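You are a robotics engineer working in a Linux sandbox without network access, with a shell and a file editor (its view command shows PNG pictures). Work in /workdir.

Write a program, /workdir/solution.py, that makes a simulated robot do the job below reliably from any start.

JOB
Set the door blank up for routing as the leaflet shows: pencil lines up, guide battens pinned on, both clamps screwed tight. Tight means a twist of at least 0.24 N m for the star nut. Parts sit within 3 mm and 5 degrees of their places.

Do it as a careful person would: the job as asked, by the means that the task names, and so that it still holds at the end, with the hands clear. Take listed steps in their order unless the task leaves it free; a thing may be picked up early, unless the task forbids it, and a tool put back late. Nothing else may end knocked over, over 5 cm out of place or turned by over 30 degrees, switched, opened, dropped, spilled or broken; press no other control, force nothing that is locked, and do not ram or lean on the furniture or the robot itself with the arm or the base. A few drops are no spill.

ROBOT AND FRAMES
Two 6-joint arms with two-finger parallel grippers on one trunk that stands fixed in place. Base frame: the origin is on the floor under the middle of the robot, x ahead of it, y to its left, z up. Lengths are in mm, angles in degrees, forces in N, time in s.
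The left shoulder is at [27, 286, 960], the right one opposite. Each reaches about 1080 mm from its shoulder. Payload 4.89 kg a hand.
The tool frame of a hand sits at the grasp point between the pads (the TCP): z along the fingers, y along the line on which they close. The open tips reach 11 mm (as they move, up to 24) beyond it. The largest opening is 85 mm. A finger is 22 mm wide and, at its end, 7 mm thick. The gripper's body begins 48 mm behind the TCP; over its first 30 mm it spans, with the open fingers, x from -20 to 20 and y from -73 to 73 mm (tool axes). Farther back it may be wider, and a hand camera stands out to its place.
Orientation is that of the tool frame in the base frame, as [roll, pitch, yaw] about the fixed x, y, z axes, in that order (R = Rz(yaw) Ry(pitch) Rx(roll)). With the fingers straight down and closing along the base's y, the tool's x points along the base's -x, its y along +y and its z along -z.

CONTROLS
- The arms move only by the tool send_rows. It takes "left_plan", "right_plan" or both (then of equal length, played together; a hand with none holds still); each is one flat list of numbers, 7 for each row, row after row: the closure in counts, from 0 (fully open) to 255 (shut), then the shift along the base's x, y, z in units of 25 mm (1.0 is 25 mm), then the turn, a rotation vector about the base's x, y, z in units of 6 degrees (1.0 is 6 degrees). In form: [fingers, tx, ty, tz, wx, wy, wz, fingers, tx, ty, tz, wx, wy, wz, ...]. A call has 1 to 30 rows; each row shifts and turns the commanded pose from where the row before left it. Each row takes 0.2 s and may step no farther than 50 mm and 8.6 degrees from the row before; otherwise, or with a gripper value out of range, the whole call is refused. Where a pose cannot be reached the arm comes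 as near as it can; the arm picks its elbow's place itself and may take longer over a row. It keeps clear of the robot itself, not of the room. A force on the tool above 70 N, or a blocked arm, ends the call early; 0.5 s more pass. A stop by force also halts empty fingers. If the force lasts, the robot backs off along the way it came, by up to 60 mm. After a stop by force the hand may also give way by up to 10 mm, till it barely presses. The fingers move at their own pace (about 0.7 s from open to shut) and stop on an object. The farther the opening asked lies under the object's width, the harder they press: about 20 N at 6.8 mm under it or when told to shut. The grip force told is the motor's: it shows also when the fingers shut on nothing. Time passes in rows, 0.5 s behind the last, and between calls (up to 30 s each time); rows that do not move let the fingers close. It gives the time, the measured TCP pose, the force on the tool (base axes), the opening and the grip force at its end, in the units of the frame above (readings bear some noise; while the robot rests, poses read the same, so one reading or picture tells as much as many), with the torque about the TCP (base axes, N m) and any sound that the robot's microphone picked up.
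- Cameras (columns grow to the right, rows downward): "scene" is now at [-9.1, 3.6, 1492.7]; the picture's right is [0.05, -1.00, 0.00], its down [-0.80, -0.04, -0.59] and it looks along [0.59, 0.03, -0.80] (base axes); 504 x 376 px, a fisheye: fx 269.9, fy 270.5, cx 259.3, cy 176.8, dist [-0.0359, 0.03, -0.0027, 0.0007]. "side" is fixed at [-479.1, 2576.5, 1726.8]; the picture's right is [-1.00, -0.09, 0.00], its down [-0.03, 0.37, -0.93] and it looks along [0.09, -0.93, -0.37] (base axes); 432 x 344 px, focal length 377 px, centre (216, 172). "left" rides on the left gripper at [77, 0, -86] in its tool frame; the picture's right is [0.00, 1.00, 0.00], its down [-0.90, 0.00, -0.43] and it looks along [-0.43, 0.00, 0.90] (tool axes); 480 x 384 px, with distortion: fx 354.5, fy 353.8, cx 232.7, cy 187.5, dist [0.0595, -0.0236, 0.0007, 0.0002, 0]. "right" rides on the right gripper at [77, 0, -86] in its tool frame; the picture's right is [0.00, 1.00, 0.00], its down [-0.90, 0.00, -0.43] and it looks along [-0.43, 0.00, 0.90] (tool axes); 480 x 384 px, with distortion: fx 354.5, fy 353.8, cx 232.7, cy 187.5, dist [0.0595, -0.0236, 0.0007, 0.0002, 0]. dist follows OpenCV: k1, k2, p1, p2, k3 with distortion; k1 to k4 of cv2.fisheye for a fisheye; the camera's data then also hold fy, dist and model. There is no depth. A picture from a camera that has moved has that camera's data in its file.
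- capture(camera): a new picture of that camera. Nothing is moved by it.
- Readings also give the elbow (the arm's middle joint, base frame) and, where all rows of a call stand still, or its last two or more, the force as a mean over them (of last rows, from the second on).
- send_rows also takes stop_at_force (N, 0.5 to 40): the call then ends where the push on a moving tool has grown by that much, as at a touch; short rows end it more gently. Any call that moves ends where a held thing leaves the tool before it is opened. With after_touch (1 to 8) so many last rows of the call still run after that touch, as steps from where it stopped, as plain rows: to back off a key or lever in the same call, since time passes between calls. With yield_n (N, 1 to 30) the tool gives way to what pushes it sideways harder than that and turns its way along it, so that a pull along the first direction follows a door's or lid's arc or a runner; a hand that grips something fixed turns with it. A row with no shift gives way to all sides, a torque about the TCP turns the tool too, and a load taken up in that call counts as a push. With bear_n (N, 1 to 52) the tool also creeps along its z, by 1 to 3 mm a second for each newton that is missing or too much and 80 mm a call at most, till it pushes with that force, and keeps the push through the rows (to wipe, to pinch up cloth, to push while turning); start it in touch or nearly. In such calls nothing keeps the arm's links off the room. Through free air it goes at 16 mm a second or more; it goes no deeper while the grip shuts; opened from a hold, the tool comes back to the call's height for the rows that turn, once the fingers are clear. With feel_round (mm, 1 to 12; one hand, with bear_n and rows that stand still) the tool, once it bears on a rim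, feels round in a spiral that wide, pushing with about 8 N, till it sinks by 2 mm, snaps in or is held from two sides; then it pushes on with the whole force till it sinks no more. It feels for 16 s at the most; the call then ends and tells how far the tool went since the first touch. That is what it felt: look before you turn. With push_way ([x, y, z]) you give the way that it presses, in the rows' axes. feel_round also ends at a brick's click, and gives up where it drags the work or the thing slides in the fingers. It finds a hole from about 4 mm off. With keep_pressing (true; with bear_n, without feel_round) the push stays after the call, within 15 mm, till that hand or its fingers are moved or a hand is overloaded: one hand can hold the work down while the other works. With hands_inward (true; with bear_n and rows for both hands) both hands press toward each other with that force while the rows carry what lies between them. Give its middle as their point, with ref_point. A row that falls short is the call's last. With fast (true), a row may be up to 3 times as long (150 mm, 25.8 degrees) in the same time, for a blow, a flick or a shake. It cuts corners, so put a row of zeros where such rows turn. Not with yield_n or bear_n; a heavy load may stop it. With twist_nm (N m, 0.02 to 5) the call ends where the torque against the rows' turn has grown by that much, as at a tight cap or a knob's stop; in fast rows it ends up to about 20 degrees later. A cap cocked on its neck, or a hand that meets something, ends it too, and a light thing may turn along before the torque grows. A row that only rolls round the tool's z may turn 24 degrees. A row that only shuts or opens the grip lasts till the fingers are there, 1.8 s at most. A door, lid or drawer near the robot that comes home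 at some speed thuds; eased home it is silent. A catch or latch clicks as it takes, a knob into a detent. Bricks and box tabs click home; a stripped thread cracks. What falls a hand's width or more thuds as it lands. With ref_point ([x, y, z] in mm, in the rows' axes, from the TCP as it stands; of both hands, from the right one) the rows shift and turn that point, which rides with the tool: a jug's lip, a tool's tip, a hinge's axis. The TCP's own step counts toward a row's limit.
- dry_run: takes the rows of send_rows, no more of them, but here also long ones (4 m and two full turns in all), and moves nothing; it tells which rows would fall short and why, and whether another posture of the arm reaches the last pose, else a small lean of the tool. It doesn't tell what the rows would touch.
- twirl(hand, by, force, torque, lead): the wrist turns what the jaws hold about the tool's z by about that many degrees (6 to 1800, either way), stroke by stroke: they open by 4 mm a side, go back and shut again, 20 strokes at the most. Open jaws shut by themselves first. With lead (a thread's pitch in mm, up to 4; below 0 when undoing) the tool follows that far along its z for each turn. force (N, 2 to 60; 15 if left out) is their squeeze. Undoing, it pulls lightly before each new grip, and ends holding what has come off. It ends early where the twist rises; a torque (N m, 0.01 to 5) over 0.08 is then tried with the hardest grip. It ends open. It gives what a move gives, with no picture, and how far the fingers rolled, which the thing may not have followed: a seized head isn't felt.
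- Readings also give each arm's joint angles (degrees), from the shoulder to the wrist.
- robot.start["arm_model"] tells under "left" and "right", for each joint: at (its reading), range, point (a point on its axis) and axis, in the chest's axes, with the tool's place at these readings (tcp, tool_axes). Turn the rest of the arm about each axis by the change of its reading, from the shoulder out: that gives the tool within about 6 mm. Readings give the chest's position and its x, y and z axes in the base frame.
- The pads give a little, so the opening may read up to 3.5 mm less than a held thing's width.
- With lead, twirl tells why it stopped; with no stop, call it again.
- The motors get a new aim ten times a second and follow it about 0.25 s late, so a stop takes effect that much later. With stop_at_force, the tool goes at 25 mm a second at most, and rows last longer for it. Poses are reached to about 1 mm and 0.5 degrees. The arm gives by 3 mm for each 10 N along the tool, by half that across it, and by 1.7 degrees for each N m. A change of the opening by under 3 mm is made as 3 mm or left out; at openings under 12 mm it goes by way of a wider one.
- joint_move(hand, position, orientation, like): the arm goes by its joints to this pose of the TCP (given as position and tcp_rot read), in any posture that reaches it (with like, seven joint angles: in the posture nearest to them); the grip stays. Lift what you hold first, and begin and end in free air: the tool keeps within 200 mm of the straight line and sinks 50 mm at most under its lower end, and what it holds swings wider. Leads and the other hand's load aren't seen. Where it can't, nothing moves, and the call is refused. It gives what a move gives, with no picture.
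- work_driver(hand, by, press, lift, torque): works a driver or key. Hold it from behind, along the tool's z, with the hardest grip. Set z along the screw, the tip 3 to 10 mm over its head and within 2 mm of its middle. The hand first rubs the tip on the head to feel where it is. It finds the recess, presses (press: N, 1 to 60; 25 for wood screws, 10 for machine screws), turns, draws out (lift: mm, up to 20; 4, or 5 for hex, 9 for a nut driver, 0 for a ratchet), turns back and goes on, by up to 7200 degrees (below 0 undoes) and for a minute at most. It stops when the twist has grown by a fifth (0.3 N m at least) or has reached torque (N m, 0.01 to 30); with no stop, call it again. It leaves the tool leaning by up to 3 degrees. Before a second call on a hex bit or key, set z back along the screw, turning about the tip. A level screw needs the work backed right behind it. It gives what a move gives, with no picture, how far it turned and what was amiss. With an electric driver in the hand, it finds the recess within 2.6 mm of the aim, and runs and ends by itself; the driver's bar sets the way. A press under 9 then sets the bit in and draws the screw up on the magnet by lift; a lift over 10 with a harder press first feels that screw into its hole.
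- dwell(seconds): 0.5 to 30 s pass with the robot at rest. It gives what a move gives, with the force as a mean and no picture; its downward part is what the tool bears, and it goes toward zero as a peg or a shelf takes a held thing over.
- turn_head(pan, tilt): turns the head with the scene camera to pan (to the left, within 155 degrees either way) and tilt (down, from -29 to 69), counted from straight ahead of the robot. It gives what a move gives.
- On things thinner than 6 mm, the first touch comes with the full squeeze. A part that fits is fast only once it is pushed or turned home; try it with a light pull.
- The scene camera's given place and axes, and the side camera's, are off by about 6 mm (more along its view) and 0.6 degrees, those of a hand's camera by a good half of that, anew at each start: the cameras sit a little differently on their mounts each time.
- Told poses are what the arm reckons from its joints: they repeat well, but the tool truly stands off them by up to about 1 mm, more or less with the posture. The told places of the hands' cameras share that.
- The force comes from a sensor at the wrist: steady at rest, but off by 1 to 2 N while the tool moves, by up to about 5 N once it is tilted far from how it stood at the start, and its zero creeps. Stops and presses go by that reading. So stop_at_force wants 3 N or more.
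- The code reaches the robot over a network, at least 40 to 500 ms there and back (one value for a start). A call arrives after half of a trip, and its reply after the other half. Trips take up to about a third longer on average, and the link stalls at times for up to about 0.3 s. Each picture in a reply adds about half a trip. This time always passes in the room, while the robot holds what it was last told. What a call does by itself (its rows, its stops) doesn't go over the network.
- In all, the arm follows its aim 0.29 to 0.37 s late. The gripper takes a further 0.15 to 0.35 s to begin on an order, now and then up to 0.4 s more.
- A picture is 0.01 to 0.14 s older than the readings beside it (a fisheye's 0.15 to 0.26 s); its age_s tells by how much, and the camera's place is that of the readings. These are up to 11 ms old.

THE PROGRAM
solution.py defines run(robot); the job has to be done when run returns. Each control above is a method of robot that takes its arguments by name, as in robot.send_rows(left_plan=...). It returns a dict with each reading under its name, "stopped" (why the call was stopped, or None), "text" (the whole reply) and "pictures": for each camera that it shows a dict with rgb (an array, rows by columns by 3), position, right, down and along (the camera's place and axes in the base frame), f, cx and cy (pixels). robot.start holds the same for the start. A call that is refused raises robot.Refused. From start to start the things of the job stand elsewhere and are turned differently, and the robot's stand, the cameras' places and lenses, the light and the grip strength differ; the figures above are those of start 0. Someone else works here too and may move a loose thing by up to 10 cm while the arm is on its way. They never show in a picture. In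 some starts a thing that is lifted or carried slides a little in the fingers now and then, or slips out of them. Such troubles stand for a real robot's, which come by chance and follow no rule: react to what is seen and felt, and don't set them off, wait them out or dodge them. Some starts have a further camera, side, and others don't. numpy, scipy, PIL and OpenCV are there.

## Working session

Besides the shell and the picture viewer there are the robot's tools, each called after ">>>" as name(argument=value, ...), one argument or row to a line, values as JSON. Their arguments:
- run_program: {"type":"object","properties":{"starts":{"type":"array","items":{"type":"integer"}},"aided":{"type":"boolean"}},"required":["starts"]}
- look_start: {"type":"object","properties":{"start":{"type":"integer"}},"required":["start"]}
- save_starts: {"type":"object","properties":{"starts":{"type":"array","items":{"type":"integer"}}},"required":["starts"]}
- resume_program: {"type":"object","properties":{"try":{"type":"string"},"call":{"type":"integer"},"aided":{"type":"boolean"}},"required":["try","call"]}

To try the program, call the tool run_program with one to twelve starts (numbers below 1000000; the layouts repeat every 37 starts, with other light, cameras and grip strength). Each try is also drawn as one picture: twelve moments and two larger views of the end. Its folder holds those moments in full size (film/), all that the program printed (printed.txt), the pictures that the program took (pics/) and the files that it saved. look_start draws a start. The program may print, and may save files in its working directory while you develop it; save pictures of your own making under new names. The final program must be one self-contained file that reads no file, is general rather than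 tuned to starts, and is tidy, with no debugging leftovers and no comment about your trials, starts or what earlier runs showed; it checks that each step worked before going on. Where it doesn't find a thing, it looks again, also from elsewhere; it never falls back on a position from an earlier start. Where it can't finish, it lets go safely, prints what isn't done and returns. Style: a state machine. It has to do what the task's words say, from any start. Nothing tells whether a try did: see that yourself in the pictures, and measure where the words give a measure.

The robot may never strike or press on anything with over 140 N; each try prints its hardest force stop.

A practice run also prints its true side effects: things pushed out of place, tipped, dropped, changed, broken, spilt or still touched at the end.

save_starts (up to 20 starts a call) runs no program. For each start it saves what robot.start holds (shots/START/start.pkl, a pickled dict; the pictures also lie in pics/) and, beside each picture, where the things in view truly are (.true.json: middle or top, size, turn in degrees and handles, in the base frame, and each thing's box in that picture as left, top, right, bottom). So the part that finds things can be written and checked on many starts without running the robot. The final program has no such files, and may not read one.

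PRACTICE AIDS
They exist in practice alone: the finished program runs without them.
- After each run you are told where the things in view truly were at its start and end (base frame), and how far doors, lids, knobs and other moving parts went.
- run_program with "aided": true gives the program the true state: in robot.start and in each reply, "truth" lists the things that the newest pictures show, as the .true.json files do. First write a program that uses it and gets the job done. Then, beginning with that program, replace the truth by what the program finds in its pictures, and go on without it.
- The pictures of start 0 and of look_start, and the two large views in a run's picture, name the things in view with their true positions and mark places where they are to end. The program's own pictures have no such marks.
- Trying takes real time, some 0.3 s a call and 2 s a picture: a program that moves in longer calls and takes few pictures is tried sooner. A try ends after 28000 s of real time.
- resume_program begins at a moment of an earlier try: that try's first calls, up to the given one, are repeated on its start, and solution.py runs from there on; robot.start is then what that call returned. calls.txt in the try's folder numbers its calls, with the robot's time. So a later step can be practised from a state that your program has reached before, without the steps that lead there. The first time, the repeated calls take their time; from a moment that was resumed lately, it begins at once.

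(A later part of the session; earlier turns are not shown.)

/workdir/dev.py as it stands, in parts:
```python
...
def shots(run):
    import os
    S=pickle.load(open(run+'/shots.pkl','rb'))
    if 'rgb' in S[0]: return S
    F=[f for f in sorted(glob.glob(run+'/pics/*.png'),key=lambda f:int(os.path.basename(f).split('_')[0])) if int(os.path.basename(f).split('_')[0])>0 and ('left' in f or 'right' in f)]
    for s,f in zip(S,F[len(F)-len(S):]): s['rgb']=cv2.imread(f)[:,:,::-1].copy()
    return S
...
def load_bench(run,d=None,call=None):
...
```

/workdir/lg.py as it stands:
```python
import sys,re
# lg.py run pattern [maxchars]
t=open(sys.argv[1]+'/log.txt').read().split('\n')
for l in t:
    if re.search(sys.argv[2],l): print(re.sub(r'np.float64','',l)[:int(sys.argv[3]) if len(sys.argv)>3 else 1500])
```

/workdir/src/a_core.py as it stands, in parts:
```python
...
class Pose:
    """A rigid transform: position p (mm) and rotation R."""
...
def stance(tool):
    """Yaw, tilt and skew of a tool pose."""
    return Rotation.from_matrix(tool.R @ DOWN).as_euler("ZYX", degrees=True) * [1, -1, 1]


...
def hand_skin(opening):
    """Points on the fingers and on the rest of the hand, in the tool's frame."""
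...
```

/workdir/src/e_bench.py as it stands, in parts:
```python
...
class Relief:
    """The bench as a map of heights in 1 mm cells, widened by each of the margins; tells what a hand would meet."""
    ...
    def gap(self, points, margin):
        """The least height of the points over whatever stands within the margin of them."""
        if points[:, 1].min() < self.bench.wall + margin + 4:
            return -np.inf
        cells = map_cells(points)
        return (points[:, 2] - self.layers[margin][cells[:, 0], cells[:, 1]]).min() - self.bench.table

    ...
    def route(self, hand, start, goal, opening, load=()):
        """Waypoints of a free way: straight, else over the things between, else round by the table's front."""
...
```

```bash
cd /workdir; for r in runs/014_*; do echo $r; grep -o 'SETBACK the [a-z]* arm was stopped[^;]*;' $r/log.txt | cut -c1-330; done; python3 lg.py runs/014_start42 'batten' 1800 | sed -E 's/no way[^;]*;//g' | head -12
```

```text
runs/014_start11
SETBACK the right arm was stopped on its way: stopped in row 7 (right hand): the held thing left the tool;
SETBACK the right arm was stopped on its way: stopped in row 14 (right hand): the held thing left the tool;
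runs/014_start33
runs/014_start40
SETBACK the left arm was stopped on its way: stopped in row 7 (left hand): the held thing left the tool;
SETBACK the left arm was stopped on its way: stopped in row 11 (left hand): the held thing left the tool;
runs/014_start42
SETBACK the right arm was stopped on its way: stopped in row 10 (right hand): the held thing left the tool;
runs/014_start49
runs/014_start54
runs/014_start59
SETBACK the left arm was stopped on its way: stopped in row 6 (left hand): the force on the tool passed its limit at 76 N (the readings are from after the stop);
runs/014_start6
runs/014_start61
runs/014_start66
[choose@98] right long batten at (867.3, -536.4, 740.2; yaw 21.19, lean 0.00) [21.19 -8. -7. ] cost 6.8 None; [approach] #36; #37; long batten at (866.7, -537.5, 739.9; yaw 21.24, lean 0.00) [-1.42 -0.61 0.21] [21.24 -8. -7. ] 32.00; [grasp] at [0.3 -0.2 0.5][-0. 0. 0.06]; width 24.80 [0. 0.7 1.4]; [lay_down] 
[choose@111] right long batten at (665.6, -39.1, 740.1; yaw 90.00, lean 0.00) [90. 8. 0.] cost 0.9 (73.0, 0.0, 30.0; yaw 90.00, lean 0.00); [approach] #38; #39; long batten at (665.2, -38.8, 739.7; yaw 90.45, lean 0.00) [0.12 -0.62 0.06] [90.45 8. -0. ] 42.00; [grasp] at [-0.1 -0.3 0.1][0. -0.1 0.04]; width 23.90 [0.3 -1.1 0.9]; [carry] #40; in hand [0.1 0.3 -0.8][0.17 0.1 -0.08] 0.92; [seat] #41; in hand [-0.1 0. -0.4][-0.26 0.01 0.06] 0.90; jig [0.1 -0.6 -0.2][0. 0. 0.03] 0.95; 0.50 True [-0.1 0.1 0.2][0.21 0.31 -0.06] [0.7 -0.3 0.5]; #42; in hand [-0.1 0.4 -0.2][0.44 0.13 -0. ] 0.87; miss [0.35 -0.85 -1.8 ] [0.57 -0.8 1.28]; [release] [check] #43; #44; CHECK long batten [0.4 -0.2 0. ][0.01 -0.21 -0.03] 0.98; 
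[choose@132] left long batten at (963.0, -31.2, 740.7; yaw 85.94, lean 0.00) [-4.06 15. -20. ] cost 12.5 None; [approach] #45; #46; long batten at (963.9, -31.7, 739.9; yaw 85.88, lean 0.00) [0.07 0.2 -0.36] [-4.12 15. -20. ] 0; [shove] at [-0. -0.5 -0.4][-0.28 0.12 -0.46] [1.6 0.8 -1.4]; shoved 0 0 100 True 103.03 [1.4 0.8 -1.7]; 
[choose@142] right long batten at (956.8, -130.0, 739.9; yaw -94.12, lean 0.00) [85.88 15. -0. ] cost 8.4 None; [approach] #47; #48; long batten at (959.4, -130.7, 739.6; yaw -92.30, lean 0.00) [-0.32 -0.62 -0.24] [87.7 -0. 0. ] 42.00; [grasp] at [0.2 0.2 -0.3][0.1 -0. 0.1]; width 23.90 [0.2 -0.2 0.6]; [lay_down] SETBACK the right arm was stopped on its way: stopped in row 10 (right hand): the held thing left the tool; the commanded pose is now the measured one; [recover] FELL (861.1, -105.2, 865.1; yaw 88.10, lean 0.10); [check] #49; #50; LOCATED (955.0, -93.5, 778.4; yaw 63.45, lean 19.36) 0.90; 
[choose@157] right long batten at (955.0, -93.5, 778.4; yaw 63.45, lean 19.36) [63.99 2.69 -1.38] cost 2.8 (-73.0, 0.0, 30.0; yaw 90.00, lean 0.00); [approach] #51; #52; long batten at (955.0, -93.8, 778.8; yaw 63.36, lean 19.36) [-0.06 0.22 0.46] [63.9 2.69 -1.38] 42.00; [grasp] at [0.5 -0.4 -0.1][-0. -0.02 -0.31]; width 23.90 [1.2 0.2 -0.1]; [carry] #53; in hand [-0.7 -0.1 0.5][-0.21 0.19 0.42] 0.86; [seat] #54; in hand [0.1 0.7 -0.3][0.05 -0.03 -0.04] 0.95; jig [-0.1 -0.1 -0.4][0. 0. 0.06] 0.86; 0.50 True [0.5 0.3 0.6][0.09 0.17 -0.1 ] [1.2 -0.8 0.2]; #55; in hand [0.2 0.1 0.5][0.32 -0.1 0.02] 0.94; miss [0.34 0.34 -0.02] [0.49 0.46 2.05]; [release] [check] #56; #57; CHECK long batten [0.2 -0.1 -0.3][0.11 -2.56 0.06] 0.97; 
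[choose@178] right short batten at (914.3, -411.1, 739.7; yaw 156.09, lean 0.00) [-23.91 -0. 0. ] cost 0.5 (0.0, 108.0, 30.0; yaw 0.00, lean 0.00); [approach] #58; #59; short batten at (914.3, -411.4, 739.0; yaw 156.22, lean 0.00) [-0.1 -0.14 -0.31] [-23.78 -0. 0. ] 42.00; [grasp] at [-0. 0.1 0.4][0.04 0.09 0.18]; width 23.90 [0.4 0.3 0.5]; [carry] #60; in hand [0.3 -0.1 -0.3][-0.09 -0.17 0.01] 0.96; [seat] #61; in hand [0. -0.3 0.1][0.01 -0.01 -0.19] 0.97; jig [-0.1 -0.7 -0.4][0. 0. -0.08] 0.91; 6 True [0. -0.3 0.4][0.1 -0. -0.14] [0.6 0.5 0.6]; 0 True [0.2 0.6 -0.1][0.1 -0. -0.14] [0.2 0.3 0.4]; #62; in hand [-0.2 0.1 -0.1][0. 0.3 0.09] 0.98; miss [0.27 -0.9 -1.03] [0.54 0.62 -0.41]; [release] [check] #63; #64; CHECK short batten [0.2 -0.3 0.1][-0.09 0.5 0.68] 0.92; 
[choose@201] right short batten at (1010.7, -308.1, 739.6; yaw 176.88, lean 0.00) [-3.12 8. 0. ] cost 0.7 (0.0, -108.0, 30.0; yaw 0.00, lean 0.00); [approach] #65; #66; short batten at (1010.6, -307.9, 738.9; yaw 176.99, lean 0.00) [-0.09 0.15 -0.38] [-3.01 8. 0. ] 42.00; [grasp] at [-0.4 -0.1 0. ][0.19 -0.21 0.34]; width 23.90 [-0.4 0.2 0.7]; [carry] #67; in hand [0. -0.1 0.1][-0.03 -0.08 -0.37] 1.00; [seat] #68; in hand [-0.2 -0.2 -0.1][-0.02 0.27 -0.12] 0.93; jig [-0. -0.2 -0.4][0. 0. 0.02] 0.83; 6 True [-0.1 -0.3 0.6][-0.04 -0.41 -0.05] [0.3 -0.9 2.5]; 0 False [-0.1 0.2 2.8][-0.25 0.19 0.02] [0.5 -1.4 1.7]; felt None [0.4 0. 2.9][0.15 -0.01 -0.13] [1.3 -1.8 3.3]; 0 False [0.2 0. 2.9][0.25 -0.01 -0.11] [0.9 -1. 2.1]; felt None [0.7 -0.2 2.8][-0.15 -0.21 0.03] [0.8 -1.7 4.2]; 0 False [0.5 -0.2 2.8][-0.15 -0.21 0.03] [0. -0.3 1.1]; #69; in hand [0.5 0.1 1.1][0.02 -2.76 0.26] 0.99; miss [0.06 0.01 -0.37] [1.22 0.91 8.34]; CAUGHT; #70; in hand [-0. -0. 0.][-0.03 -0.11 0.01] 0.96; jig [0.1 -0.4 -0.5][0. 0. 0.]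 0.84; 6 True [-0.2 -0.1 0.7][-0.18 -0.09 -0.27] [0.6 -0.3 1.4]; 0 False [-0. -0.2 2.5][0.22 0.22 0.16] [0.9 -0.2 2.1]; felt None [0.4 -0.2 2.5][0.02 0.12 -0.05] [0.9 -0.5 4.2]; 0 True [0.5 -0.2 2.4][0.02 0.12 -0.05] [-0.5 -0.9 7.7]; felt None [0.2 -0.3 2.5][0.02 -0.48 0.15] [1.6 -0.5 3.3]; 0 True [0.1 -0.3 2.4][0.02 -0.38 0.15] [0.1 -0.9 6.8]; #71; in hand [-0.2 0.1 0.1][-0.01 -1.12 0.12] 0.98; miss [-0.39 0.05 0.49] [0.19 0.87 4.88]; CAUGHT; #72; in hand [0.3 0. 0.6][-0. -0.66 0.01] 0.98; jig [0.1 -0.3 -0.5][0. 0. 0.02] 0.83; 6 True [-0.2 -0.2 0.1][0. -0.06 0.27] [0.4 0.4 -0.2]; 0 True [0.3 0.2 2.1][0. -0.26 -0.23] [-0.5 -0.4 3.9]; felt None [0.3 -0.7 1.8][0. 0.04 -0.03] [1.1 -0.1 3.2]; 0 False [0.2 -0.5 1.9][-0.1 0.04 -0.04] [0.5 0. 0.8]; felt None [1.2 -0.2 1.9][
[choose@249] right short batten at (840.4, -146.7, 788.8; yaw 0.18, lean 3.33) [0.18 3.3 -0.48] cost 0.5 (0.0, -108.0, 30.0; yaw 0.00, lean 0.00); [approach] #76; #77; short batten at (840.5, -147.1, 789.4; yaw 0.16, lean 3.33) [-0.34 -0.31 0.26] [0.16 3.3 -0.48] 42.00; [grasp] at [0.2 0.4 0. ][-0.02 0.1 -0.07]; width 23.90 [0.1 0. 0.7]; [carry] #78; in hand [0.5 -0.4 -0.4][-0.02 -0.79 -0.41] 0.97; [seat] #79; in hand [-0.1 0.1 0.3][0.03 0.03 0.02] 1.00; jig [-0.1 -0.1 -0.1][0. 0. 0.06] 0.87; 6 True [-0.1 -0.3 1.4][-0.01 -0.36 0.2 ] [0.7 0.5 3.1]; felt None [-0.1 0.2 -2.1][0.09 -0.06 -0.2 ] [0.9 2. 3.2]; 6 True [-0.1 -1.2 -1.3][-0.01 0.14 0.3 ] [0. -0.7 1.2]; 0 True [0.7 -0.2 2.1][-0.21 -0.76 0.01] [-0.4 -2.7 3.3]; felt None [0.1 -0.4 2.4][0.08 0.34 0.1 ] [0.2 -3.6 4.8]; 0 False [0.1 -0.4 2.4][-0.02 0.34 0. ] [0.9 -0.9 1.5]; felt None [1.3 -0.7 2.1][-0.11 -0.16 0.01] [1.3 -1.6 4.9]; 0 True [0.2 -0.6 2. ][-0.11 -0.26 -0.09] [3. -2.3 7.9]; #80; in hand [-0.3 0.2 -0.2][-0.05 -1.25 0.04] 1.00; miss [-0.46 0.09 -0.27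] [0. 0.11 4.07]; [release] [check] #81; #82; CHECK short batten [0.4 0.1 4.5][-1. -3.46 0.09] 0.98; 
[choose@277] right short batten at (839.5, -147.0, 789.4; yaw 0.15, lean 3.60) [0.15 3.46 -1.01] cost 0.5 (0.0, -108.0, 30.0; yaw 0.00, lean 0.00); [approach] #83; #84; short batten at (839.6, -147.0, 789.2; yaw 0.13, lean 3.60) [0.21 -0.11 -0.04] [0.13 3.46 -1.01] 42.00; [grasp] at [0.2 -0.2 -0.3][0.11 -0.04 0.07]; width 23.90 [0.5 0.2 0.4]; [carry] #85; in hand [0.3 -0.4 -0.1][-0.01 -0.65 -0.33] 0.99; [seat] #86; in hand [0. 0. 0.2][-0.03 -0.08 0.02] 0.98; jig [-0.1 -0.3 -0.3][0. 0. 0.08] 0.85; 6 True [0.6 0.5 1.3][0.23 -0.32 0.26] [0.5 0.6 2.7]; felt None [-0.2 -0. -1.7][0.13 0.28 -0.14] [0.3 0.6 5.5]; 6 True [-0.2 0.1 -1.7][0.13 0.18 -0.24] [0.2 0.5 0.7]; 0 True [0.2 -0.3 2.5][0.03 -0.22 -0.14] [0.8 -1.5 3.4]; felt None [0.3 -0.3 2.3][-0.07 0.18 0.06] [-0.1 -3. 5.1]; 0 False [0.2 -0.3 2.4][-0.17 0.08 -0.04] [0.6 -0.7 1.3]; felt None [1.6 -0.4 2.3][-0.07 -0.12 0.06] [1.7 -1.4 3.6]; 0 False [0.9 -0.5 2.3][0.03 -0.12 0.16] [-0.2 -0.9 1.2]; #87; in hand [-0.5 0.1 -0.3][-0.05 -1.31 -0.08] 1.00; miss [0. 0.05 -0.07] [0.49 0.38 4.09]; [release] [check] #88; #89; CHECK short batten [1.3 0. 5.1][-0.72 -3.77 0.28] 0.95; 
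[choose@305] right short batten at (840.3, -147.1, 789.7; yaw 0.33, lean 3.84) [0.33 3.77 -0.73] cost 0.5 (0.0, -108.0, 30.0; yaw 0.00, lean 0.00); [approach] #90; #91; short batten at (840.5, -147.3, 789.0; yaw 0.29, lean 3.84) [-0. -0.16 -0.43] [0.29 3.77 -0.73] 42.00; [grasp] at [0.8 -0.5 0.2][0.23 0.27 0.02]; width 23.90 [0.3 0.3 0.9]; [carry] #92; in hand [0.5 -0.1 0. ][-0.09 -0.26 0.01] 0.97; [seat] #93; in hand [-0.3 0.2 0.5][-0. 0.13 0.09] 0.91; jig [-0.2 -0.3 -0.2][0. 0. 0.03] 0.73; 6 False [-0.4 -0.5 1.1][-0.2 -0.14 -0.06] [0.7 -0.2 1.4]; 0 False [-0.3 -0.1 7.3][0.2 -0.04 0.04] [0.4 -1. 1.9]; felt None [0.5 -0. 2.4][0.1 -0.14 -0.16] [0.9 -0.3 5.6]; 0 False [0.4 0.1 2.5][0. -0.14 -0.06] [1.2 0.1 2. ]; felt None [1. -0.5 2.4][-0.1 -0.14 0.04] [1.8 -1.5 4.7]; 0 True [0.8 -0.2 2.4][-0.1 -0.14 0.04] [1.6 -2.3 8.5]; #94; in hand [-0.2 -0.2 -0.5][0. -1.27 -0.2 ] 1.00; miss [0.23 -0.07 -0.04] [0.73 0.41 4.04]; [release] [check] #95; #96; CHECK short batten [0.8 0.4 4.4][-0.41 -3.48 -0.06] 0.91; 
[choose@331] right short batten at (839.6, -146.7, 789.0; yaw 0.01, lean 3.50) [0.01 3.48 -0.41] cost 0.5 (0.0, -108.0, 30.0; yaw 0.00, lean 0.00); [approach] #97; #98; short batten at (839.8, -147.0, 789.0; yaw -0.02, lean 3.50) [0.22 -0.21 -0.06] [-0.02 3.48 -0.41] 42.00; [grasp] at [-0.4 -0.2 -0.1][-0.09 -0.02 0.11]; width 23.90 [0.9 0. 0.9]; [carry] #99; in hand [0.5 -0.2 -0.1][-0.04 -0.69 -0.14] 0.97; [seat] #100; in hand [-0.1 0. 0.3][-0.03 0.05 -0. ] 0.96; jig [-0.2 -0.2 -0.3][0. 0. 0.13] 0.88; 6 True [0.2 0.5 1. ][-0.08 -0.04 0.28] [-0.5 -0.2 2.9]; 0 True [0.3 -0.1 2.3][0.02 -0.04 -0.22] [-0.5 -1. 6.6]; felt None [-0.1 -0.5 2.3][0.02 0.26 0.08] [2. -0.5 3.4]; 0 False [-0.1 -0.3 2.3][-0.08 0.26 0.08] [0.5 -0.7 1.5]; felt None [1. -0.5 2.2][0.02 -0.14 0.08] [1.5 -1.7 4.2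]; 0 True [-0.2 -0.1 2.1][0.02 -0.24 0.08] [3.4 -1.7 7.3]; #101; in hand [-0.5 -0.1 -0.3][-0.09 -1.07 -0.26] 0.98; miss [-0.94 0.16 -0.01] [-0.46 0.69 3.85]; [release] [check] #102; #103; CHECK short batten [-0.1 0.5 4.8][-0.48 -3.52 0.04] 0.95; 
[choose@357] right short batten at (838.8, -146.5, 789.4; yaw 0.08, lean 3.55) [0.08 3.52 -0.48] cost 0.5 (0.0, -108.0, 30.0; yaw 0.00, lean 0.00); [approach] #104; #105; short batten at (838.8, -146.9, 789.2; yaw 0.05, lean 3.55) [-0.1 -0.11 0.02] [0.05 3.52 -0.48] 42.00; [grasp] at [0.2 0.4 0.3][0.08 -0.08 -0.15]; width 23.90 [0.3 -0.9 0.7]; SETBACK the short batten slipped out; [recover] FELL (838.8, -146.7, 819.5; yaw -0.10, lean 3.71); [check] #106; #107; CHECK short batten [-0.7 0.8 7.3][-0.4 0.16 -0.28] 0.93; 
```

```bash
cd /workdir && python3 lg.py runs/014_start66 'guide pin' 700 | sed -E 's/no way[^;]*;/NW/g; s/guide pin at //g' | tail -n +3 | cut -c1-420 | head -30
```

```text
[choose@263] right (666.1, -40.9, 747.7; yaw 90.00, lean 90.00) [90. -45. -0.] cost 0.1 (73.0, 108.0, 46.0; yaw 0.00, lean 0.00); [approach] #84; #85; (668.4, -39.8, 747.7; yaw 90.85, lean 90.00) [-0.01 0.14 -0.03] [90.85 -45. -0. ] 32; [grasp] at [-0.2 0.1 0.1][-0.1 -0.07 0.02]; width 14.00 [-1.2 -1. -2.7]; [carry] [insert] #86; in hand [-0.1 0.1 -0.1][1.14 0.47 -0. ] 0.92; jig [-0.2 0. -0.1][0. 0. 0.03] 0.82; 0 Tru
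[choose@287] left (704.0, 331.2, 747.8; yaw -123.58, lean 90.00) [56.42 -0. 0. ] cost 7.5 None; [approach] #90; #91; (703.6, 331.7, 747.8; yaw -125.44, lean 90.00) [0.14 -0.15 0.01] [54.56 -8. -0. ] 17; [grasp] at [-0. 0.3 0.3][0.13 -0.34 -0.13]; width 6.10 [0.3 0.1 1. ]; [lay_down] 
[choose@300] right (665.8, -40.5, 747.7; yaw 90.00, lean 90.00) [90. -45. -0.] cost 0.1 (-73.0, -108.0, 46.0; yaw 0.00, lean 0.00); [approach] #92; #93; (663.4, -40.5, 747.6; yaw 89.41, lean 90.00) [0.41 0.29 -0.13] [89.41 -45. 0. ] 32; [grasp] at [0.7 0.6 0.1][0.1 0.07 -0.18]; width 14.00 [-1.4 -1.3 -3. ]; [carry] [insert] #94; in hand [-0. 0. 0.1][-0.71 -0.38 0. ] 0.93; jig [-0.2 0.1 -0.3][0. 0. 0.03] 0.91; 0 True 
[choose@325] right (722.0, 98.2, 747.6; yaw 112.65, lean 90.00) [7.65 -0. 0. ] cost 8.9 None; [approach] #98; #99; (722.3, 98.8, 747.6; yaw 116.88, lean 90.00) [0.07 -0.24 -0.02] [11.88 -7. -0. ] 0; [shove] at [-0.2 0.2 0.3][-0.19 -0.04 0.14] [0.1 -0.8 -0.2]; shoved 0 -15 60 True 63.49 [-0.4 -0.5 -0.5]; 
[choose@334] left (710.2, 156.5, 747.6; yaw 101.88, lean 90.00) [101.88 -45. 0. ] cost 0.8 (-73.0, 108.0, 46.0; yaw 0.00, lean 0.00); [approach] #100; 
[choose@337] left (722.9, 99.8, 747.7; yaw 113.84, lean 90.00) [-11.16 -7. -0. ] cost 9.5 None; [approach] #101; #102; (723.2, 99.7, 747.6; yaw 115.80, lean 90.00) [-2.19 -0.82 -0.04] [-9.2 -7. 0. ] 0; [shove] at [0.4 0.3 0.7][0.15 0.28 -0.01] [1.7 0.9 0.6]; shoved 180 -35 100 True 104.67 [1.4 1.1 0.2]; 
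[choose@346] left (698.8, -0.4, 747.6; yaw 80.80, lean 90.00) [-99.2 -15. 0. ] cost 4.8 None; [approach] #103; 
[choose@348] right (725.5, 83.7, 747.7; yaw 105.00, lean 90.00) [15. -7. 0.] cost 9.9 None; [approach] #104; #105; (725.6, 84.0, 747.7; yaw 108.59, lean 90.00) [-0.56 0.58 -0.01] [3.59 -7. 0. ] 0; [shove] at [0.6 0.1 -0.2][0.01 -0.2 0.11] [1. 0.7 0.1]; shoved 0 -15 80 True 85.65 [1.7 0.3 0.2]; 
[choose@359] left (720.6, 165.0, 747.7; yaw 93.59, lean 90.00) [93.59 -45. -0. ] cost 0.5 (-73.0, 108.0, 46.0; yaw 0.00, lean 0.00); [approach] #106; [check] #107; #108; LOCATED (726.5, 90.7, 747.7; yaw 95.27, lean 90.00) 0.54; 
[choose@365] left (726.5, 90.7, 747.7; yaw 95.27, lean 90.00) [5.27 -7. 0. ] cost 10.9 None; [approach] #109; #110; (726.3, 90.6, 747.8; yaw 94.65, lean 90.00) [0.14 0.36 0.03] [-13.35 -7. 0. ] 0; [shove] at [-0.1 -0.3 0.5][0.12 0.07 0.14] [1.8 0.6 0.5]; shoved 180 -18 140 True 142.13 [1.5 1. 0. ]; 
[choose@375] right (690.2, -43.0, 747.8; yaw 76.65, lean 90.00) [76.65 -0. 0. ] cost 2.5 None; [approach] #111; 
[choose@378] right (728.4, 73.7, 747.6; yaw 103.14, lean 90.00) [13.14 -7. 0. ] cost 11.7 None; [approach] #112; #113; (727.9, 74.1, 747.6; yaw 101.77, lean 90.00) [-0.61 0.09 -0. ] [11.77 -7. -0. ] 0; [shove] at [-0.3 0. 0.3][0.1 0.02 -0.08] [-0.1 -0.4 -0.1]; shoved 0 0 100 True 105.08 [-0.1 -0.2 0. ]; 
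[choose@387] left (707.4, 172.5, 747.6; yaw 101.77, lean 90.00) [101.77 -45. 0. ] cost 0.2 (-73.0, 108.0, 46.0; yaw 0.00, lean 0.00); [approach] #114; [check] #115; #116; LOCATED (728.2, 75.1, 747.6; yaw 106.83, lean 90.00) 0.61; 
[choose@394] left (728.2, 75.1, 747.6; yaw 106.83, lean 90.00) [1.83 -7. 0. ] cost 13.7 None; [approach] #117; #118; (728.2, 75.0, 747.6; yaw 104.22, lean 90.00) [-1.28 0.66 -0.01] [-0.78 -7. -0. ] 0; [shove] at [-0.2 -0. -0.1][0.1 -0. 0.17] [1.1 0.8 0.3]; shoved 0 -15 100 True 104.82 [1.2 0.4 0.7]; 
[choose@403] left (729.6, 175.3, 747.6; yaw 89.22, lean 90.00) [89.22 -45. 0. ] cost 0.5 (-73.0, 108.0, 46.0; yaw 0.00, lean 0.00); [approach] #119; 
[choose@405] left (735.5, 90.4, 747.7; yaw -179.19, lean 90.00) [0.81 8. 0. ] cost 4.5 None; [approach] #120; #121; (737.2, 88.7, 747.7; yaw -178.65, lean 90.00) [1.61 -2.26 -0.01] [1.35 -0. 0. ] 32; [grasp] SETBACK the grip on the guide pin missed; [recover] 
[choose@412] left (737.2, 88.7, 747.7; yaw -178.65, lean 90.00) [1.35 8. 0. ] cost 5.7 None; [approach] #122; #123; SETBACK the guide pin has moved; [recover] 
[choose@417] left (728.9, 81.0, 747.8; yaw 94.71, lean 90.00) [-13.29 -7. 0. ] cost 13.5 None; [approach] #124; #125; (728.8, 80.8, 747.6; yaw 93.37, lean 90.00) [1.64 0.32 -0.23] [-14.63 -7. 0. ] 0; [shove] at [0.2 -0.3 -0.5][-0.17 0.15 0.15] [1.3 0.7 0.6]; shoved 180 -18 180 True 183.65 [1.2 0.9 0.9]; 
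[choose@427] right (679.2, -92.1, 747.6; yaw 75.37, lean 90.00) [75.37 -0. 0. ] cost 2.3 None; [approach] #126; [check] #127; #128; LOCATED None 0.00; #129; #130; LOCATED (729.6, 76.1, 747.7; yaw 93.01, lean 90.00) 0.76; 
[choose@438] left (729.6, 76.1, 747.7; yaw 93.01, lean 90.00) [3.01 -7. 0. ] cost 14.2 None; [approach] #131; #132; (729.2, 76.3, 747.7; yaw 89.79, lean 90.00) [-1.05 0.58 -0. ] [-0.21 -7. 0. ] 0; [shove] at [-0.1 -0.6 -0.5][-0.1 -0.1 0.12] [0.3 -0.2 -0.3]; shoved 0 0 100 True 105.40 [0. -0.7 0. ]; 
[choose@449] left (729.5, 177.2, 747.7; yaw 89.79, lean 90.00) [89.79 -38. 0. ] cost 1.3 (-73.0, 108.0, 46.0; yaw 0.00, lean 0.00); [approach] #133; [check] #134; #135; LOCATED (735.9, 83.2, 747.7; yaw -175.89, lean 90.00) 0.71; 
[choose@456] left (735.9, 83.2, 747.7; yaw -175.89, lean 90.00) [4.11 22. 0. ] cost 5.8 None; [approach] #136; #137; SETBACK the guide pin has moved; [recover] 
[choose@461] left (728.9, 76.6, 747.8; yaw 90.99, lean 90.00) [0.99 -7. 0. ] cost 15.7 None; [approach] #138; #139; (728.6, 76.7, 747.8; yaw 90.57, lean 90.00) [-0.26 -0.15 0.06] [0.57 22. 0. ] 58; [grasp] at [0.1 -0.6 0. ][0.19 -0.1 0.21]; width 30.20 [-0.8 1.3 0.4]; SETBACK the grip on the guide pin missed; [recover] 
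[choose@470] right (728.6, 76.7, 747.8; yaw 90.57, lean 90.00) [-179.43 -22. 0. ] cost 12.2 None; [approach] #140; #141; (728.4, 72.4, 747.7; yaw 92.20, lean 90.00) [0.02 -0.56 0. ] [2.2 -7. 0. ] 0; [shove] at [-0.8 -0.4 -0.1][0.11 -0.2 -0.01] [1. 1. 1.]; shoved 0 0 100 True 105.17 [0.8 0.8 0.8]; 
[choose@481] left (724.6, 173.0, 747.7; yaw 92.20, lean 90.00) [92.2 -45. -0. ] cost 0.5 (-73.0, 108.0, 46.0; yaw 0.00, lean 0.00); [approach] #142; [check] #143; #144; LOCATED (728.9, 72.8, 747.6; yaw 95.13, lean 90.00) 0.71; 
[choose@487] left (728.9, 72.8, 747.6; yaw 95.13, lean 90.00) [-12.87 -7. 0. ] cost 15.0 None; [approach] #145; #146; (729.1, 72.7, 747.7; yaw 93.95, lean 90.00) [2.02 0.81 0.11] [-14.05 -7. 0. ] 0; [shove] at [-0. 0. 0.3][0.05 -0.22 -0.06] [1.1 1. 0.8]; shoved 180 -18 180 True 182.92 [1.4 1.5 0.3]; 
[choose@497] right (681.4, -100.0, 747.7; yaw 75.95, lean 90.00) [75.95 -0. 0. ] cost 2.3 None; [approach] #147; [check] #148; #149; LOCATED None 0.00; #150; #151; LOCATED (729.1, 69.5, 747.7; yaw 86.05, lean 90.00) 0.77; 
[choose@508] right (729.1, 69.5, 747.7; yaw 86.05, lean 90.00) [11.05 -7. -0. ] cost 18.7 None; [approach] #152; #153; (728.7, 70.1, 747.6; yaw 89.88, lean 90.00) [-0.87 0.74 -0. ] [-0.12 -7. -0. ] 0; [shove] at [0.2 -0.1 -0.4][0.2 0.1 -0.1] [1.4 1.3 0.1]; shoved 0 0 100 True 104.50 [1.3 0.7 0.3]; 
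[choose@518] left (728.9, 170.1, 747.6; yaw 89.88, lean 90.00) [89.88 -45. 0. ] cost 0.2 (-73.0, 108.0, 46.0; yaw 0.00, lean 0.00); [approach] #154; 
[choose@520] right (735.2, 92.4, 747.7; yaw -179.90, lean 90.00) [-179.9 -0. 0. ] cost 4.8 None; [give_up] [park] [report]
```

```bash
cd /workdir && python3 lg.py runs/014_start59 'guide pin' 900 | sed -E 's/no way[^;]*;/NW/g; s/guide pin at //g' | grep -v push_home | cut -c1-440 | head -30
```

```text
[choose@197] right (621.9, 261.4, 747.5; yaw 48.39, lean 90.00) [48.39 -0. 0. ] cost 4.2 None; [approach] #67; #68; (621.7, 261.5, 747.4; yaw 47.50, lean 90.00) [-0.25 -0.18 -0.07] [47.5 -0. 0. ] 24; [grasp] at [-0.1 1.2 0.5][-0. -0. -0.2]; width 6.00 [0.6 0.2 1. ]; [lay_down] 
[choose@234] left (671.3, 219.0, 747.4; yaw -158.58, lean 90.00) [21.42 -0. 0. ] cost 5.2 None; [approach] #75; #76; (671.1, 218.8, 747.4; yaw -158.81, lean 90.00) [-0.17 -0.14 0.02] [21.19 -0. 0. ] 20; [grasp] at [0. -0.1 -0.3][-0.11 -0.26 0.21]; width 14.00 [0. 0.1 0.4]; [lay_down] 
[choose@272] left (858.9, 168.4, 747.7; yaw 9.98, lean 90.00) [-80.02 30. -0. ] cost 9.1 None; [approach] #83; #84; (858.8, 169.0, 747.8; yaw 14.62, lean 90.00) [-0.41 -0.99 0.08] [-75.38 30. 0. ] 0; [shove] at [0.4 0.6 -0.1][-0.33 0.09 -0.22] [0. 0. -0.1]; shoved 0 0 100 True 103.56 [-0.2 0.3 -1.1]; 
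[choose@282] left (954.7, 194.1, 747.8; yaw 14.62, lean 90.00) [14.62 8. -0. ] cost 2.5 None; [approach] #85; 
[choose@285] left (861.1, 168.8, 747.7; yaw 7.83, lean 90.00) [-82.17 22. 0. ] cost 9.2 None; [approach] #86; #87; (860.8, 169.6, 747.7; yaw 7.91, lean 90.00) [0.09 0.94 0.05] [-82.09 22. 0. ] 58; [grasp] at [-0.2 0.6 -0.1][-0.1 -0.01 0.29]; width 29.90 [-0.3 -0.4 0. ]; SETBACK the grip on the guide pin missed; [recover] 
[choose@295] left (860.8, 169.6, 747.7; yaw 7.91, lean 90.00) [-82.09 15. -0. ] cost 8.4 None; [approach] #88; #89; (857.1, 167.8, 747.6; yaw 12.00, lean 90.00) [-0.27 -0.08 -0.02] [-78. 30. 0.] 0; [shove] at [0.4 0.2 0.2][0.33 -0.11 0.1 ] [-0.4 0.1 -0.1]; shoved 0 0 100 True 102.40 [-0.3 0. -1. ]; 
[choose@304] left (952.8, 188.1, 747.6; yaw 12.00, lean 90.00) [12. 8. 0.] cost 2.5 None; [approach] #90; 
[choose@307] left (858.2, 167.5, 747.7; yaw 10.87, lean 90.00) [-79.13 30. -0. ] cost 12.1 None; [approach] #91; #92; (858.2, 167.8, 747.6; yaw 10.36, lean 90.00) [0.42 0.68 -0.04] [-79.64 30. 0. ] 0; [shove] at [0.1 -0. -0.2][-0.16 0.32 -0.26] [-0.2 0. -0.3]; shoved 0 0 100 True 103.93 [-0.3 -0.5 -0.6]; 
[choose@317] left (956.0, 185.6, 747.6; yaw 10.36, lean 90.00) [10.36 8. -0. ] cost 2.5 None; [approach] #93; 
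[choose@320] left (859.7, 167.4, 747.6; yaw 7.58, lean 90.00) [97.58 -22. 0. ] cost 11.9 None; [approach] #94; #95; SETBACK the guide pin has moved; [recover] 
[choose@325] left (910.3, 163.9, 747.5; yaw 169.87, lean 90.00) [79.87 7. 0. ] cost 14.7 None; [approach] #96; #97; (910.3, 163.6, 747.5; yaw 169.98, lean 90.00) [-0.11 -0.18 0.06] [79.98 7. -0. ] 0; [shove] at [-0.1 1.1 -0.1][-0.06 0.21 0.04] [-0.3 0.4 1. ]; shoved 180 0 40 True 45.07 [-0.5 0. 0.5]; 
[choose@334] left (950.3, 156.5, 747.5; yaw 169.98, lean 90.00) [-10.02 8. 0. ] cost 5.2 None; [approach] #98; 
[choose@336] left (859.1, 167.6, 747.5; yaw 7.55, lean 90.00) [97.55 -22. 0. ] cost 11.9 None; [approach] #99; #100; (859.2, 167.7, 747.4; yaw 7.74, lean 90.00) [-0.21 0.26 -0.13] [97.74 -22. 0. ] 58; [grasp] at [0.1 -0.1 0.3][0.17 0.21 -0.01]; width 30.40 [-0.4 -0.7 -0.5]; SETBACK the grip on the guide pin missed; [recover] 
[choose@345] left (859.2, 167.7, 747.4; yaw 7.74, lean 90.00) [-82.26 22. 0. ] cost 13.2 None; [approach] #101; #102; SETBACK the guide pin has moved; [recover] 
[choose@352] left (910.2, 163.4, 747.6; yaw 170.27, lean 90.00) [80.27 7. -0. ] cost 13.7 None; [approach] #103; #104; (910.3, 163.8, 747.6; yaw 169.98, lean 90.00) [-0.18 0.06 -0.03] [79.98 7. 0. ] 0; [shove] at [0.4 0.2 -0.3][0.08 -0.12 0.01] [0.1 -0.2 0.9]; shoved 180 0 40 True 43.44 [-0.4 0.1 0.3]; 
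[choose@361] left (948.7, 157.0, 747.6; yaw 169.98, lean 90.00) [-10.02 8. 0. ] cost 5.2 None; [approach] #105; 
[choose@363] left (910.4, 164.3, 747.6; yaw 174.18, lean 90.00) [84.18 -22. 0. ] cost 11.7 None; [approach] #106; #107; (910.2, 163.4, 747.7; yaw 170.23, lean 90.00) [-0.46 -0.32 0.04] [80.23 7. 0. ] 0; [shove] at [0.1 -0.2 -0.5][-0.21 -0.06 0.06] [-0.2 0. 0.2]; shoved 180 0 40 True 43.91 [0. 0.5 -0.1]; 
[choose@372] left (949.0, 156.7, 747.7; yaw 170.23, lean 90.00) [-9.77 8. -0. ] cost 5.2 None; [approach] #108; 
[choose@374] left (855.2, 165.4, 747.5; yaw 11.54, lean 90.00) [-78.46 30. 0. ] cost 17.1 None; [approach] #109; #110; SETBACK the guide pin has moved; [recover] 
[choose@381] left (910.4, 163.6, 747.5; yaw 170.00, lean 90.00) [80. 7. 0.] cost 16.7 None; [approach] #111; #112; (910.2, 163.5, 747.4; yaw 170.38, lean 90.00) [-0.66 -0.39 -0.01] [80.38 7. 0. ] 0; [shove] at [0.4 -0.2 -0.2][0.07 -0.21 -0.01] [0. 0.2 0.6]; shoved 180 0 40 True 43.10 [-0.3 0.3 0.2]; 
[choose@390] left (948.3, 157.1, 747.4; yaw 170.38, lean 90.00) [-9.62 8. 0. ] cost 5.2 None; [approach] #113; 
[choose@392] left (910.8, 164.3, 747.6; yaw 174.38, lean 90.00) [84.38 -22. 0. ] cost 11.7 None; [approach] #114; #115; (910.4, 163.2, 747.7; yaw 170.23, lean 90.00) [0.53 -1.39 0.12] [80.23 -22. 0. ] 58; [grasp] at [-0.1 -0.2 0.2][0.03 0.18 -0.31]; width 35.60 [36.3 -8.7 -2.6]; SETBACK the grip on the guide pin missed; [recover] 
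[choose@401] left (910.4, 163.2, 747.7; yaw 170.23, lean 90.00) [80.23 7. -0. ] cost 18.2 None; [approach] #116; 
[choose@403] left (927.5, 161.9, 747.7; yaw 167.25, lean 90.00) [77.25 -0. 0. ] cost 6.6 None; [approach] #117; #118; (927.3, 161.4, 747.6; yaw 168.79, lean 90.00) [-0.5 -0.22 -0.03] [78.79 -0. 0. ] 58; [grasp] at [-0.2 0.2 0.2][-0.04 0.31 -0.19]; width 40.00 [-0.3 -0.6 0.3]; [lay_down] 
[choose@440] left (855.6, 165.4, 747.4; yaw 11.50, lean 90.00) [-96.5 -7. 0. ] cost 8.5 None; [approach] #125; #126; (855.2, 165.4, 747.4; yaw 11.18, lean 90.00) [0.09 0.26 0.01] [-96.82 -7. 0. ] 0; [shove] at [-0.2 -0. -0.2][-0.31 -0.06 -0.19] [-0.3 -0.1 0.7]; shoved 180 -18 140 True 143.29 [0.1 -0.1 0. ]; 
[choose@451] left (717.2, 186.2, 747.4; yaw -6.82, lean 90.00) [-6.82 -38. -0. ] cost 2.6 (-73.0, 108.0, 46.0; yaw 0.00, lean 0.00); [approach] #127; 
[choose@453] left (829.6, 161.7, 747.6; yaw 10.13, lean 90.00) [-79.87 -7. 0. ] cost 9.2 None; [approach] #128; #129; (830.1, 162.0, 747.6; yaw 9.51, lean 90.00) [0.45 0.61 0.02] [-80.49 -7. 0. ] 0; [shove] at [-0.4 -0.3 0.3][0.05 0.31 -0.28] [-0.2 0.4 0.9]; shoved 0 0 120 True 124.24 [-0.5 -0.1 0.4]; 
[choose@462] left (948.2, 181.8, 747.6; yaw 9.51, lean 90.00) [9.51 8. -0. ] cost 3.8 None; [approach] #130; 
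[choose@465] left (842.9, 160.9, 747.7; yaw 166.60, lean 90.00) [-88.4 -7. 0. ] cost 10.4 None; [approach] #131; #132; (829.7, 161.9, 747.6; yaw 8.74, lean 90.00) [-0.1 -0.36 -0.11] [-99.26 -7. 0. ] 0; [shove] at [-0.1 0.3 -0.4][-0.1 0.02 0.06] [-0.2 0. 0.7]; shoved 180 -18 120 True 123.93 [-0.1 0.4 -0.1]; 
[choose@475] left (711.9, 185.5, 747.6; yaw -9.26, lean 90.00) [-9.26 -38. 0. ] cost 1.4 (-73.0, 108.0, 46.0; yaw 0.00, lean 0.00); [approach] #133; 
```

```bash
cd /workdir && python3 lg.py runs/014_start59 'guide pin' 900 | sed -E 's/no way[^;]*;/NW/g; s/guide pin at //g' | grep -v push_home | cut -c1-440 | tail -n +31; python3 lg.py runs/014_start40 'SETBACK|CAUGHT' 1500 | sed -E 's/no way[^;]*;/NW/g; s/guide pin at //g'; python3 lg.py runs/014_start54 'SETBACK|CAUGHT' 600; python3 lg.py runs/014_start59 'long batten has' 600
```

```text
[choose@477] left (809.7, 161.4, 747.7; yaw 5.77, lean 90.00) [-84.23 -7. 0. ] cost 11.0 None; [approach] #134; #135; (809.4, 162.0, 747.7; yaw 4.94, lean 90.00) [0.03 0.5 0.03] [-85.06 -7. 0. ] 0; [shove] at [-0.3 -0.2 0. ][-0.09 -0.11 -0.26] [0. -0.1 0.6]; shoved 0 0 140 True 145.28 [-0.6 0.1 0.6]; 
[choose@487] left (949.6, 174.1, 747.7; yaw 4.94, lean 90.00) [4.94 8. 0. ] cost 3.7 None; [approach] #136; [check] #137; #138; LOCATED (824.7, 161.6, 747.6; yaw 0.35, lean 90.00) 0.88; 
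[choose@494] left (824.7, 161.6, 747.6; yaw 0.35, lean 90.00) [-89.65 -7. -0. ] cost 10.8 None; [approach] #139; SETBACK the left arm was stopped on its way: stopped in row 6 (left hand): the force on the tool passed its limit at 76 N (the readings are from after the stop); the commanded pose is now the measured one; [recover] 
[choose@499] left (824.1, 161.5, 747.6; yaw 0.79, lean 90.00) [-89.21 -7. 0. ] cost 12.2 None; [approach] #140; #141; (824.3, 161.8, 747.4; yaw 0.93, lean 90.00) [-0.02 0.02 -0.08] [-89.07 -7. 0. ] 0; [shove] at [1.3 -0.3 -0.1][-0.2 0.1 -0.12] [-0.3 0.1 0.2]; shoved 180 0 120 True 125.12 [0.1 -0.2 0. ]; 
[choose@508] right (703.7, 159.8, 747.4; yaw 0.93, lean 90.00) [0.93 -0. 0. ] cost 2.2 None; [approach] #142; 
[choose@511] right (717.3, 150.7, 747.6; yaw 42.38, lean 90.00) [42.38 -0. 0. ] cost 4.8 None; [approach] #143; #144; (716.9, 150.4, 747.5; yaw 41.10, lean 90.00) [-1.02 -0.17 -0.05] [41.1 -0. 0. ] 17; [grasp] at [-0.8 0.2 -0.1][0.08 0.07 0.1 ]; width 5.70 [0.7 1.2 0.8]; [lay_down] 
[choose@209] left (715.7, 509.1, 747.8; yaw -31.47, lean 90.00) [-31.47 -45. 0. ] cost 0.0 (73.0, -108.0, 46.0; yaw 0.00, lean 0.00); [approach] #66; #67; (715.6, 508.5, 747.9; yaw -31.11, lean 90.00) [-0.04 0.06 0.05] [-31.11 -45. -0. ] 32; [grasp] at [0.3 0.2 0.5][-0.29 0.06 -0.4 ]; width 14.00 [-0.7 -1.5 -0.7]; [carry] SETBACK the left arm was stopped on its way: stopped in row 7 (left hand): the held thing left the tool; the commanded pose is now the measured one; [recover] FELL (732.7, 453.4, 872.5; yaw -29.80, lean 81.80); [check] #68; #69; LOCATED (761.5, 469.1, 747.8; yaw 151.51, lean 90.00) 0.65; 
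[choose@248] left (761.7, 468.3, 747.8; yaw 148.72, lean 90.00) [148.72 -45. 0. ] cost 0.4 (73.0, 108.0, 46.0; yaw 0.00, lean 0.00); [approach] #76; #77; (761.7, 468.7, 747.8; yaw 146.97, lean 90.00) [0.48 0.01 -0.01] [146.97 -45. 0. ] 32; [grasp] at [0. 0. 0.6][0.23 0.09 0.07]; width 14.00 [1.6 0.3 -0.6]; [carry] SETBACK the left arm was stopped on its way: stopped in row 11 (left hand): the held thing left the tool; the commanded pose is now the measured one; [recover] FELL (781.0, 398.6, 837.4; yaw 112.19, lean 71.80); [check] #78; #79; LOCATED (779.1, 412.1, 747.7; yaw 129.05, lean 90.00) 0.60; 
[choose@262] left (779.1, 412.1, 747.7; yaw 129.05, lean 90.00) [129.05 -52. -0. ] cost 1.4 (73.0, 108.0, 46.0; yaw 0.00, lean 0.00); [approach] #80; #81; SETBACK the guide pin has moved; [recover] 
[choose@388] right clamp bar at (771.3, -521.6, 739.8; yaw 115.29, lean 0.00) [-64.71 22. 0. ] cost 1.7 (0.0, -146.0, 46.0; yaw 90.00, lean 0.00); [approach] #112; #113; clamp bar at (771.1, -522.0, 739.9; yaw 115.27, lean 0.00) [-0.27 0.32 0.11] [-64.73 22. 0. ] 42.00; [grasp] at [-0.1 -0.2 -0. ][-0.09 -0.04 0.13]; width 24.20 [0.1 1.2 0.9]; SETBACK the clamp bar slipped out; [recover] FELL (770.8, -522.1, 769.6; yaw -64.60, lean 0.10); [check] #114; #115; LOCATED (778.8, -515.7, 740.2; yaw 105.11, lean 0.00) 0.93; 
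[choose@402] right clamp bar at (778.8, -515.7, 740.2; yaw 105.11, lean 0.00) [105.11 -22. -0. ] cost 2.0 (0.0, -146.0, 46.0; yaw 90.00, lean 0.00); [approach] #116; #117; clamp bar at (778.7, -515.9, 739.9; yaw 104.96, lean 0.00) [-0.14 0.13 -0.15] [104.96 -22. 0. ] 42.00; [grasp] at [0.7 -0.3 -0.3][-0.1 -0.03 0.04]; width 24.20 [-0.6 1.1 1. ]; [carry] #118; in hand [-0.1 0.1 -1.1][0.41 -0.06 0.05] 0.95; [seat] #119; in hand [0.1 -0. -0.6][0.66 0.05 -0.05] 0.97; jig [-0. -0.3 0. ][0. 0. 0.] 0.96; 0 True [0.6 0.1 -0.2][-0.16 0.15 -0.23] [-0.7 1.6 0.2]; #120; in hand [0.2 1. 3. ][5.68 0. -0.47] 0.97; miss [-0.51 -1.27 -1.19] [1.32 -0.29 6.71]; CAUGHT; #121; in hand [-0.1 -0. -0. ][-0.03 -0. 0.32] 0.82; jig [0.2 -0.2 -0.2][0. 0. 0.04] 0.95; 0 False [-0.4 0.1 28.8][-0.3 -0.29 0.12] [-0.5 2.1 1.5]; felt None [0.3 0.2 14.7][0.29 0.33 -0.02] [-0.2 3. 2.1]; 0 True [0.7 -0.2 1.6][-0. -0.11 0.02] [-2.3 2.1 4.3]; felt None [0.1 -0.1 1.1][-0.3 -0.2 0.07] [0.4 0.5 4. ]; 0 False [0.1 -0.1 1.2][-0. -0.02 0.18] [-0.5 1.3 2.5]; #122; in hand [-0. -0.2 -2.4][-0.06 0.06 -0.14] 0.85; miss [-0.27 -0.14 -1.19] [-0.25 -0.08 -1.17]; [release] [check] #123; #124; CHECK clamp bar [0.4 -0.7 -0.5][-0.04 -0.02 0.31] 0.95; 
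[choose@358] right clamp bar at (992.1, -401.7, 740.6; yaw 3.96, lean 0.00) [3.96 15. 0. ] cost 0.8 (0.0, 146.0, 46.0; yaw 90.00, lean 0.00); [approach] #98; #99; clamp bar at (992.0, -401.9, 740.6; yaw 4.02, lean 0.00) [-0.18 -0.17 0. ] [4.02 15. 0. ] 42.00; [grasp] at [0.4 -0.2 0.4][0. -0. -0.12]; width 14.30 [0.2 0.8 0.7]; SETBACK the grip on the clamp bar missed; [recover] 
[choose@122] right long batten at (999.1, -287.5, 740.1; yaw 179.00, lean 0.00) [-1. -0. 0.] cost 0.5 (-73.0, 0.0, 30.0; yaw 90.00, lean 0.00); [approach] #43; #44; SETBACK the long batten has moved; [recover] 
```

```bash
cd /workdir && sed -n 494,501p runs/014_start59/calls.txt | cut -c1-300; python3 lg.py runs/014_start54 'clamp bar' 500 | cut -c1-400; cat show.py; python3 - <<'EOF'
exec(open('/workdir/dev.py').read())
R='runs/014_start59'
S=shots(R); b=load_bench(R,call=494)
p=S[139]; start=Pose(*p['tcp']); print(start,stance(start),p['opening'])
p=S[141]; goal=Pose(*p['tcp']); print(goal,stance(goal),p['opening'])
rel=Relief(b)
way=rel.route('left',start,goal,85)
for w in way: print(w,stance(w),[round(rel.gap(w(np.vstack(hand_skin(o))),1),1) for o in (85,40,0)])
EOF
```

```text
494 1085.3 s capture
495 1095.5 s send_rows
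496 1097.7 s send_rows
497 1097.9 s capture
498 1102.7 s send_rows
499 1104.3 s send_rows
500 1108.5 s send_rows
501 1108.6 s capture
[choose@358] right clamp bar at (992.1, -401.7, 740.6; yaw 3.96, lean 0.00) [3.96 15. 0. ] cost 0.8 (0.0, 146.0, 46.0; yaw 90.00, lean 0.00); [approach] #98; #99; clamp bar at (992.0, -401.9, 740.6; yaw 4.02, lean 0.00) [-0.18 -0.17 0. ] [4.02 15. 0. ] 42.00; [grasp] at [0.4 -0.2 0.4][0. -0. -0.12]; width 14.30 [0.2 0.8 0.7]; SETBACK the grip on the clamp bar missed; [recover] 
[choose@368] right clamp bar at (992.0, -401.9, 740.6; yaw 4.02, lean 0.00) [4.02 15. 0. ] cost 1.2 (0.0, 146.0, 46.0; yaw 90.00, lean 0.00); [approach] #100; 
[choose@370] right clamp bar at (719.2, -410.6, 740.5; yaw 81.71, lean 0.00) [-98.29 -15. 0. ] cost 1.2 (0.0, 146.0, 46.0; yaw 90.00, lean 0.00); [approach] #101; #102; clamp bar at (718.8, -410.3, 740.4; yaw 81.88, lean 0.00) [-0.27 0.21 0.04] [-98.12 -15. 0. ] 42.00; [grasp] at [0.1 0.1 -0.3][-0.01 -0.1 -0.1 ]; width 24.10 [0. -0.4 -1.1]; [carry] #103; in hand [-0.1 0.1 -0.3][-0.27 0.1 -0.04] 0.
[choose@390] right clamp bar at (1013.1, -466.7, 740.6; yaw 17.41, lean 0.00) [17.41 8. -0. ] cost 0.8 (0.0, -146.0, 46.0; yaw 90.00, lean 0.00); [approach] #108; #109; clamp bar at (1013.0, -467.8, 740.7; yaw 19.50, lean 0.00) [-0.63 -0.27 0.09] [19.5 8. -0. ] 42.00; [grasp] at [0. -0.4 0. ][0.03 -0.09 0. ]; width 24.10 [0.3 0.7 1. ]; [carry] #110; in hand [0.3 0.2 -0.3][0.17 -0.62 0.12] 0.93; [s
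import sys
exec(open('dev.py').read())
def sheet(ims,name,cols=3,f=1.0):
    out=[]
    for i,im in ims:
        im=cv2.resize(im[::-1,::-1,::-1],None,fx=f,fy=f,interpolation=cv2.INTER_AREA if f<1 else cv2.INTER_CUBIC); cv2.putText(im,str(i),(5,20),0,0.6,(0,255,255),2); out.append(im)
    grid(out,name,cols)
if __name__=='__main__':
    S=shots(sys.argv[1]); idx=[i for i in eval(sys.argv[2]) if i<len(S)]
    sheet([('%d %s'%(i,S[i]['tag']),S[i]['rgb']) for i in idx],'v/a.png',int(sys.argv[3]),float(sys.argv[4]))
(832.3, 116.0, 831.2; yaw 101.60, lean 160.10) [-78.4 -19.9  -0. ] 85.3
(856.6, 173.0, 809.9; yaw 91.20, lean 173.10) [-88.8  -6.9   0. ] 0.0
(856.6, 173.0, 809.9; yaw 91.20, lean 173.10) [-88.8  -6.9   0. ] [np.float64(46.7), np.float64(31.2), np.float64(43.7)]
```

```bash
cd /workdir && python3 - <<'EOF'
import glob,re,numpy as np
np.set_printoptions(precision=2,suppress=True)
D={}
for f in glob.glob('runs/01[34]_*/log.txt'):
    for m in re.finditer(r'CHECK ([a-z ]+) \[([^\]]*)\]\[([^\]]*)\] ([\d.]+)',open(f).read()):
        D.setdefault(m[1],[]).append([*map(float,m[2].split()),*map(float,m[3].split()),float(m[4])])
for k,v in D.items():
    v=np.array(v); v=v[(v[:,2]<3.5)&(v[:,6]>0.6)]
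    print(k,len(v),'p50',np.percentile(abs(v),50,axis=0),'p95',np.percentile(abs(v),95,axis=0),'max',abs(v).max(0),'minsup',v[:,6].min())
EOF
```

```text
backing strip 42 p50 [0.3  0.3  0.6  0.06 0.42 0.02 0.99] p95 [0.7  0.6  0.99 0.16 0.9  0.3  1.  ] max [0.9  0.7  1.6  0.33 1.03 0.35 1.  ] minsup 0.93
door blank 21 p50 [0.4  0.2  0.1  0.04 0.13 0.06 1.  ] p95 [0.6  0.6  0.4  0.11 0.39 0.22 1.  ] max [0.6  0.6  0.4  0.12 0.41 0.29 1.  ] minsup 0.95
long batten 42 p50 [0.4  0.3  0.6  0.11 0.49 0.04 0.96] p95 [0.6  0.7  1.2  0.57 2.84 0.11 0.99] max [0.8  0.9  3.2  0.85 3.93 0.21 0.99] minsup 0.79
short batten 44 p50 [0.4  0.55 0.65 0.45 0.18 0.1  0.97] p95 [0.7  1.   3.14 1.9  2.84 0.42 1.  ] max [1.2  1.3  3.4  2.83 4.06 0.68 1.  ] minsup 0.92
guide pin 77 p50 [0.3  0.2  0.5  0.32 0.42 0.   0.94] p95 [0.8  0.6  2.4  1.6  1.14 0.   1.  ] max [1.   0.9  2.8  2.58 1.73 0.01 1.  ] minsup 0.76
clamp bar 34 p50 [0.3  0.45 0.7  0.4  0.18 0.22 0.95] p95 [1.   1.   1.33 1.54 2.49 0.42 0.98] max [1.2  1.   1.8  1.73 5.28 0.48 0.99] minsup 0.86
star nut 25 p50 [ 0.2   0.2   0.3   1.49  0.7  13.87  0.82] p95 [ 0.4   0.98  0.8   4.17  1.53 27.34  0.9 ] max [ 0.6   1.    1.    4.42  2.13 35.86  0.91] minsup 0.64
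```

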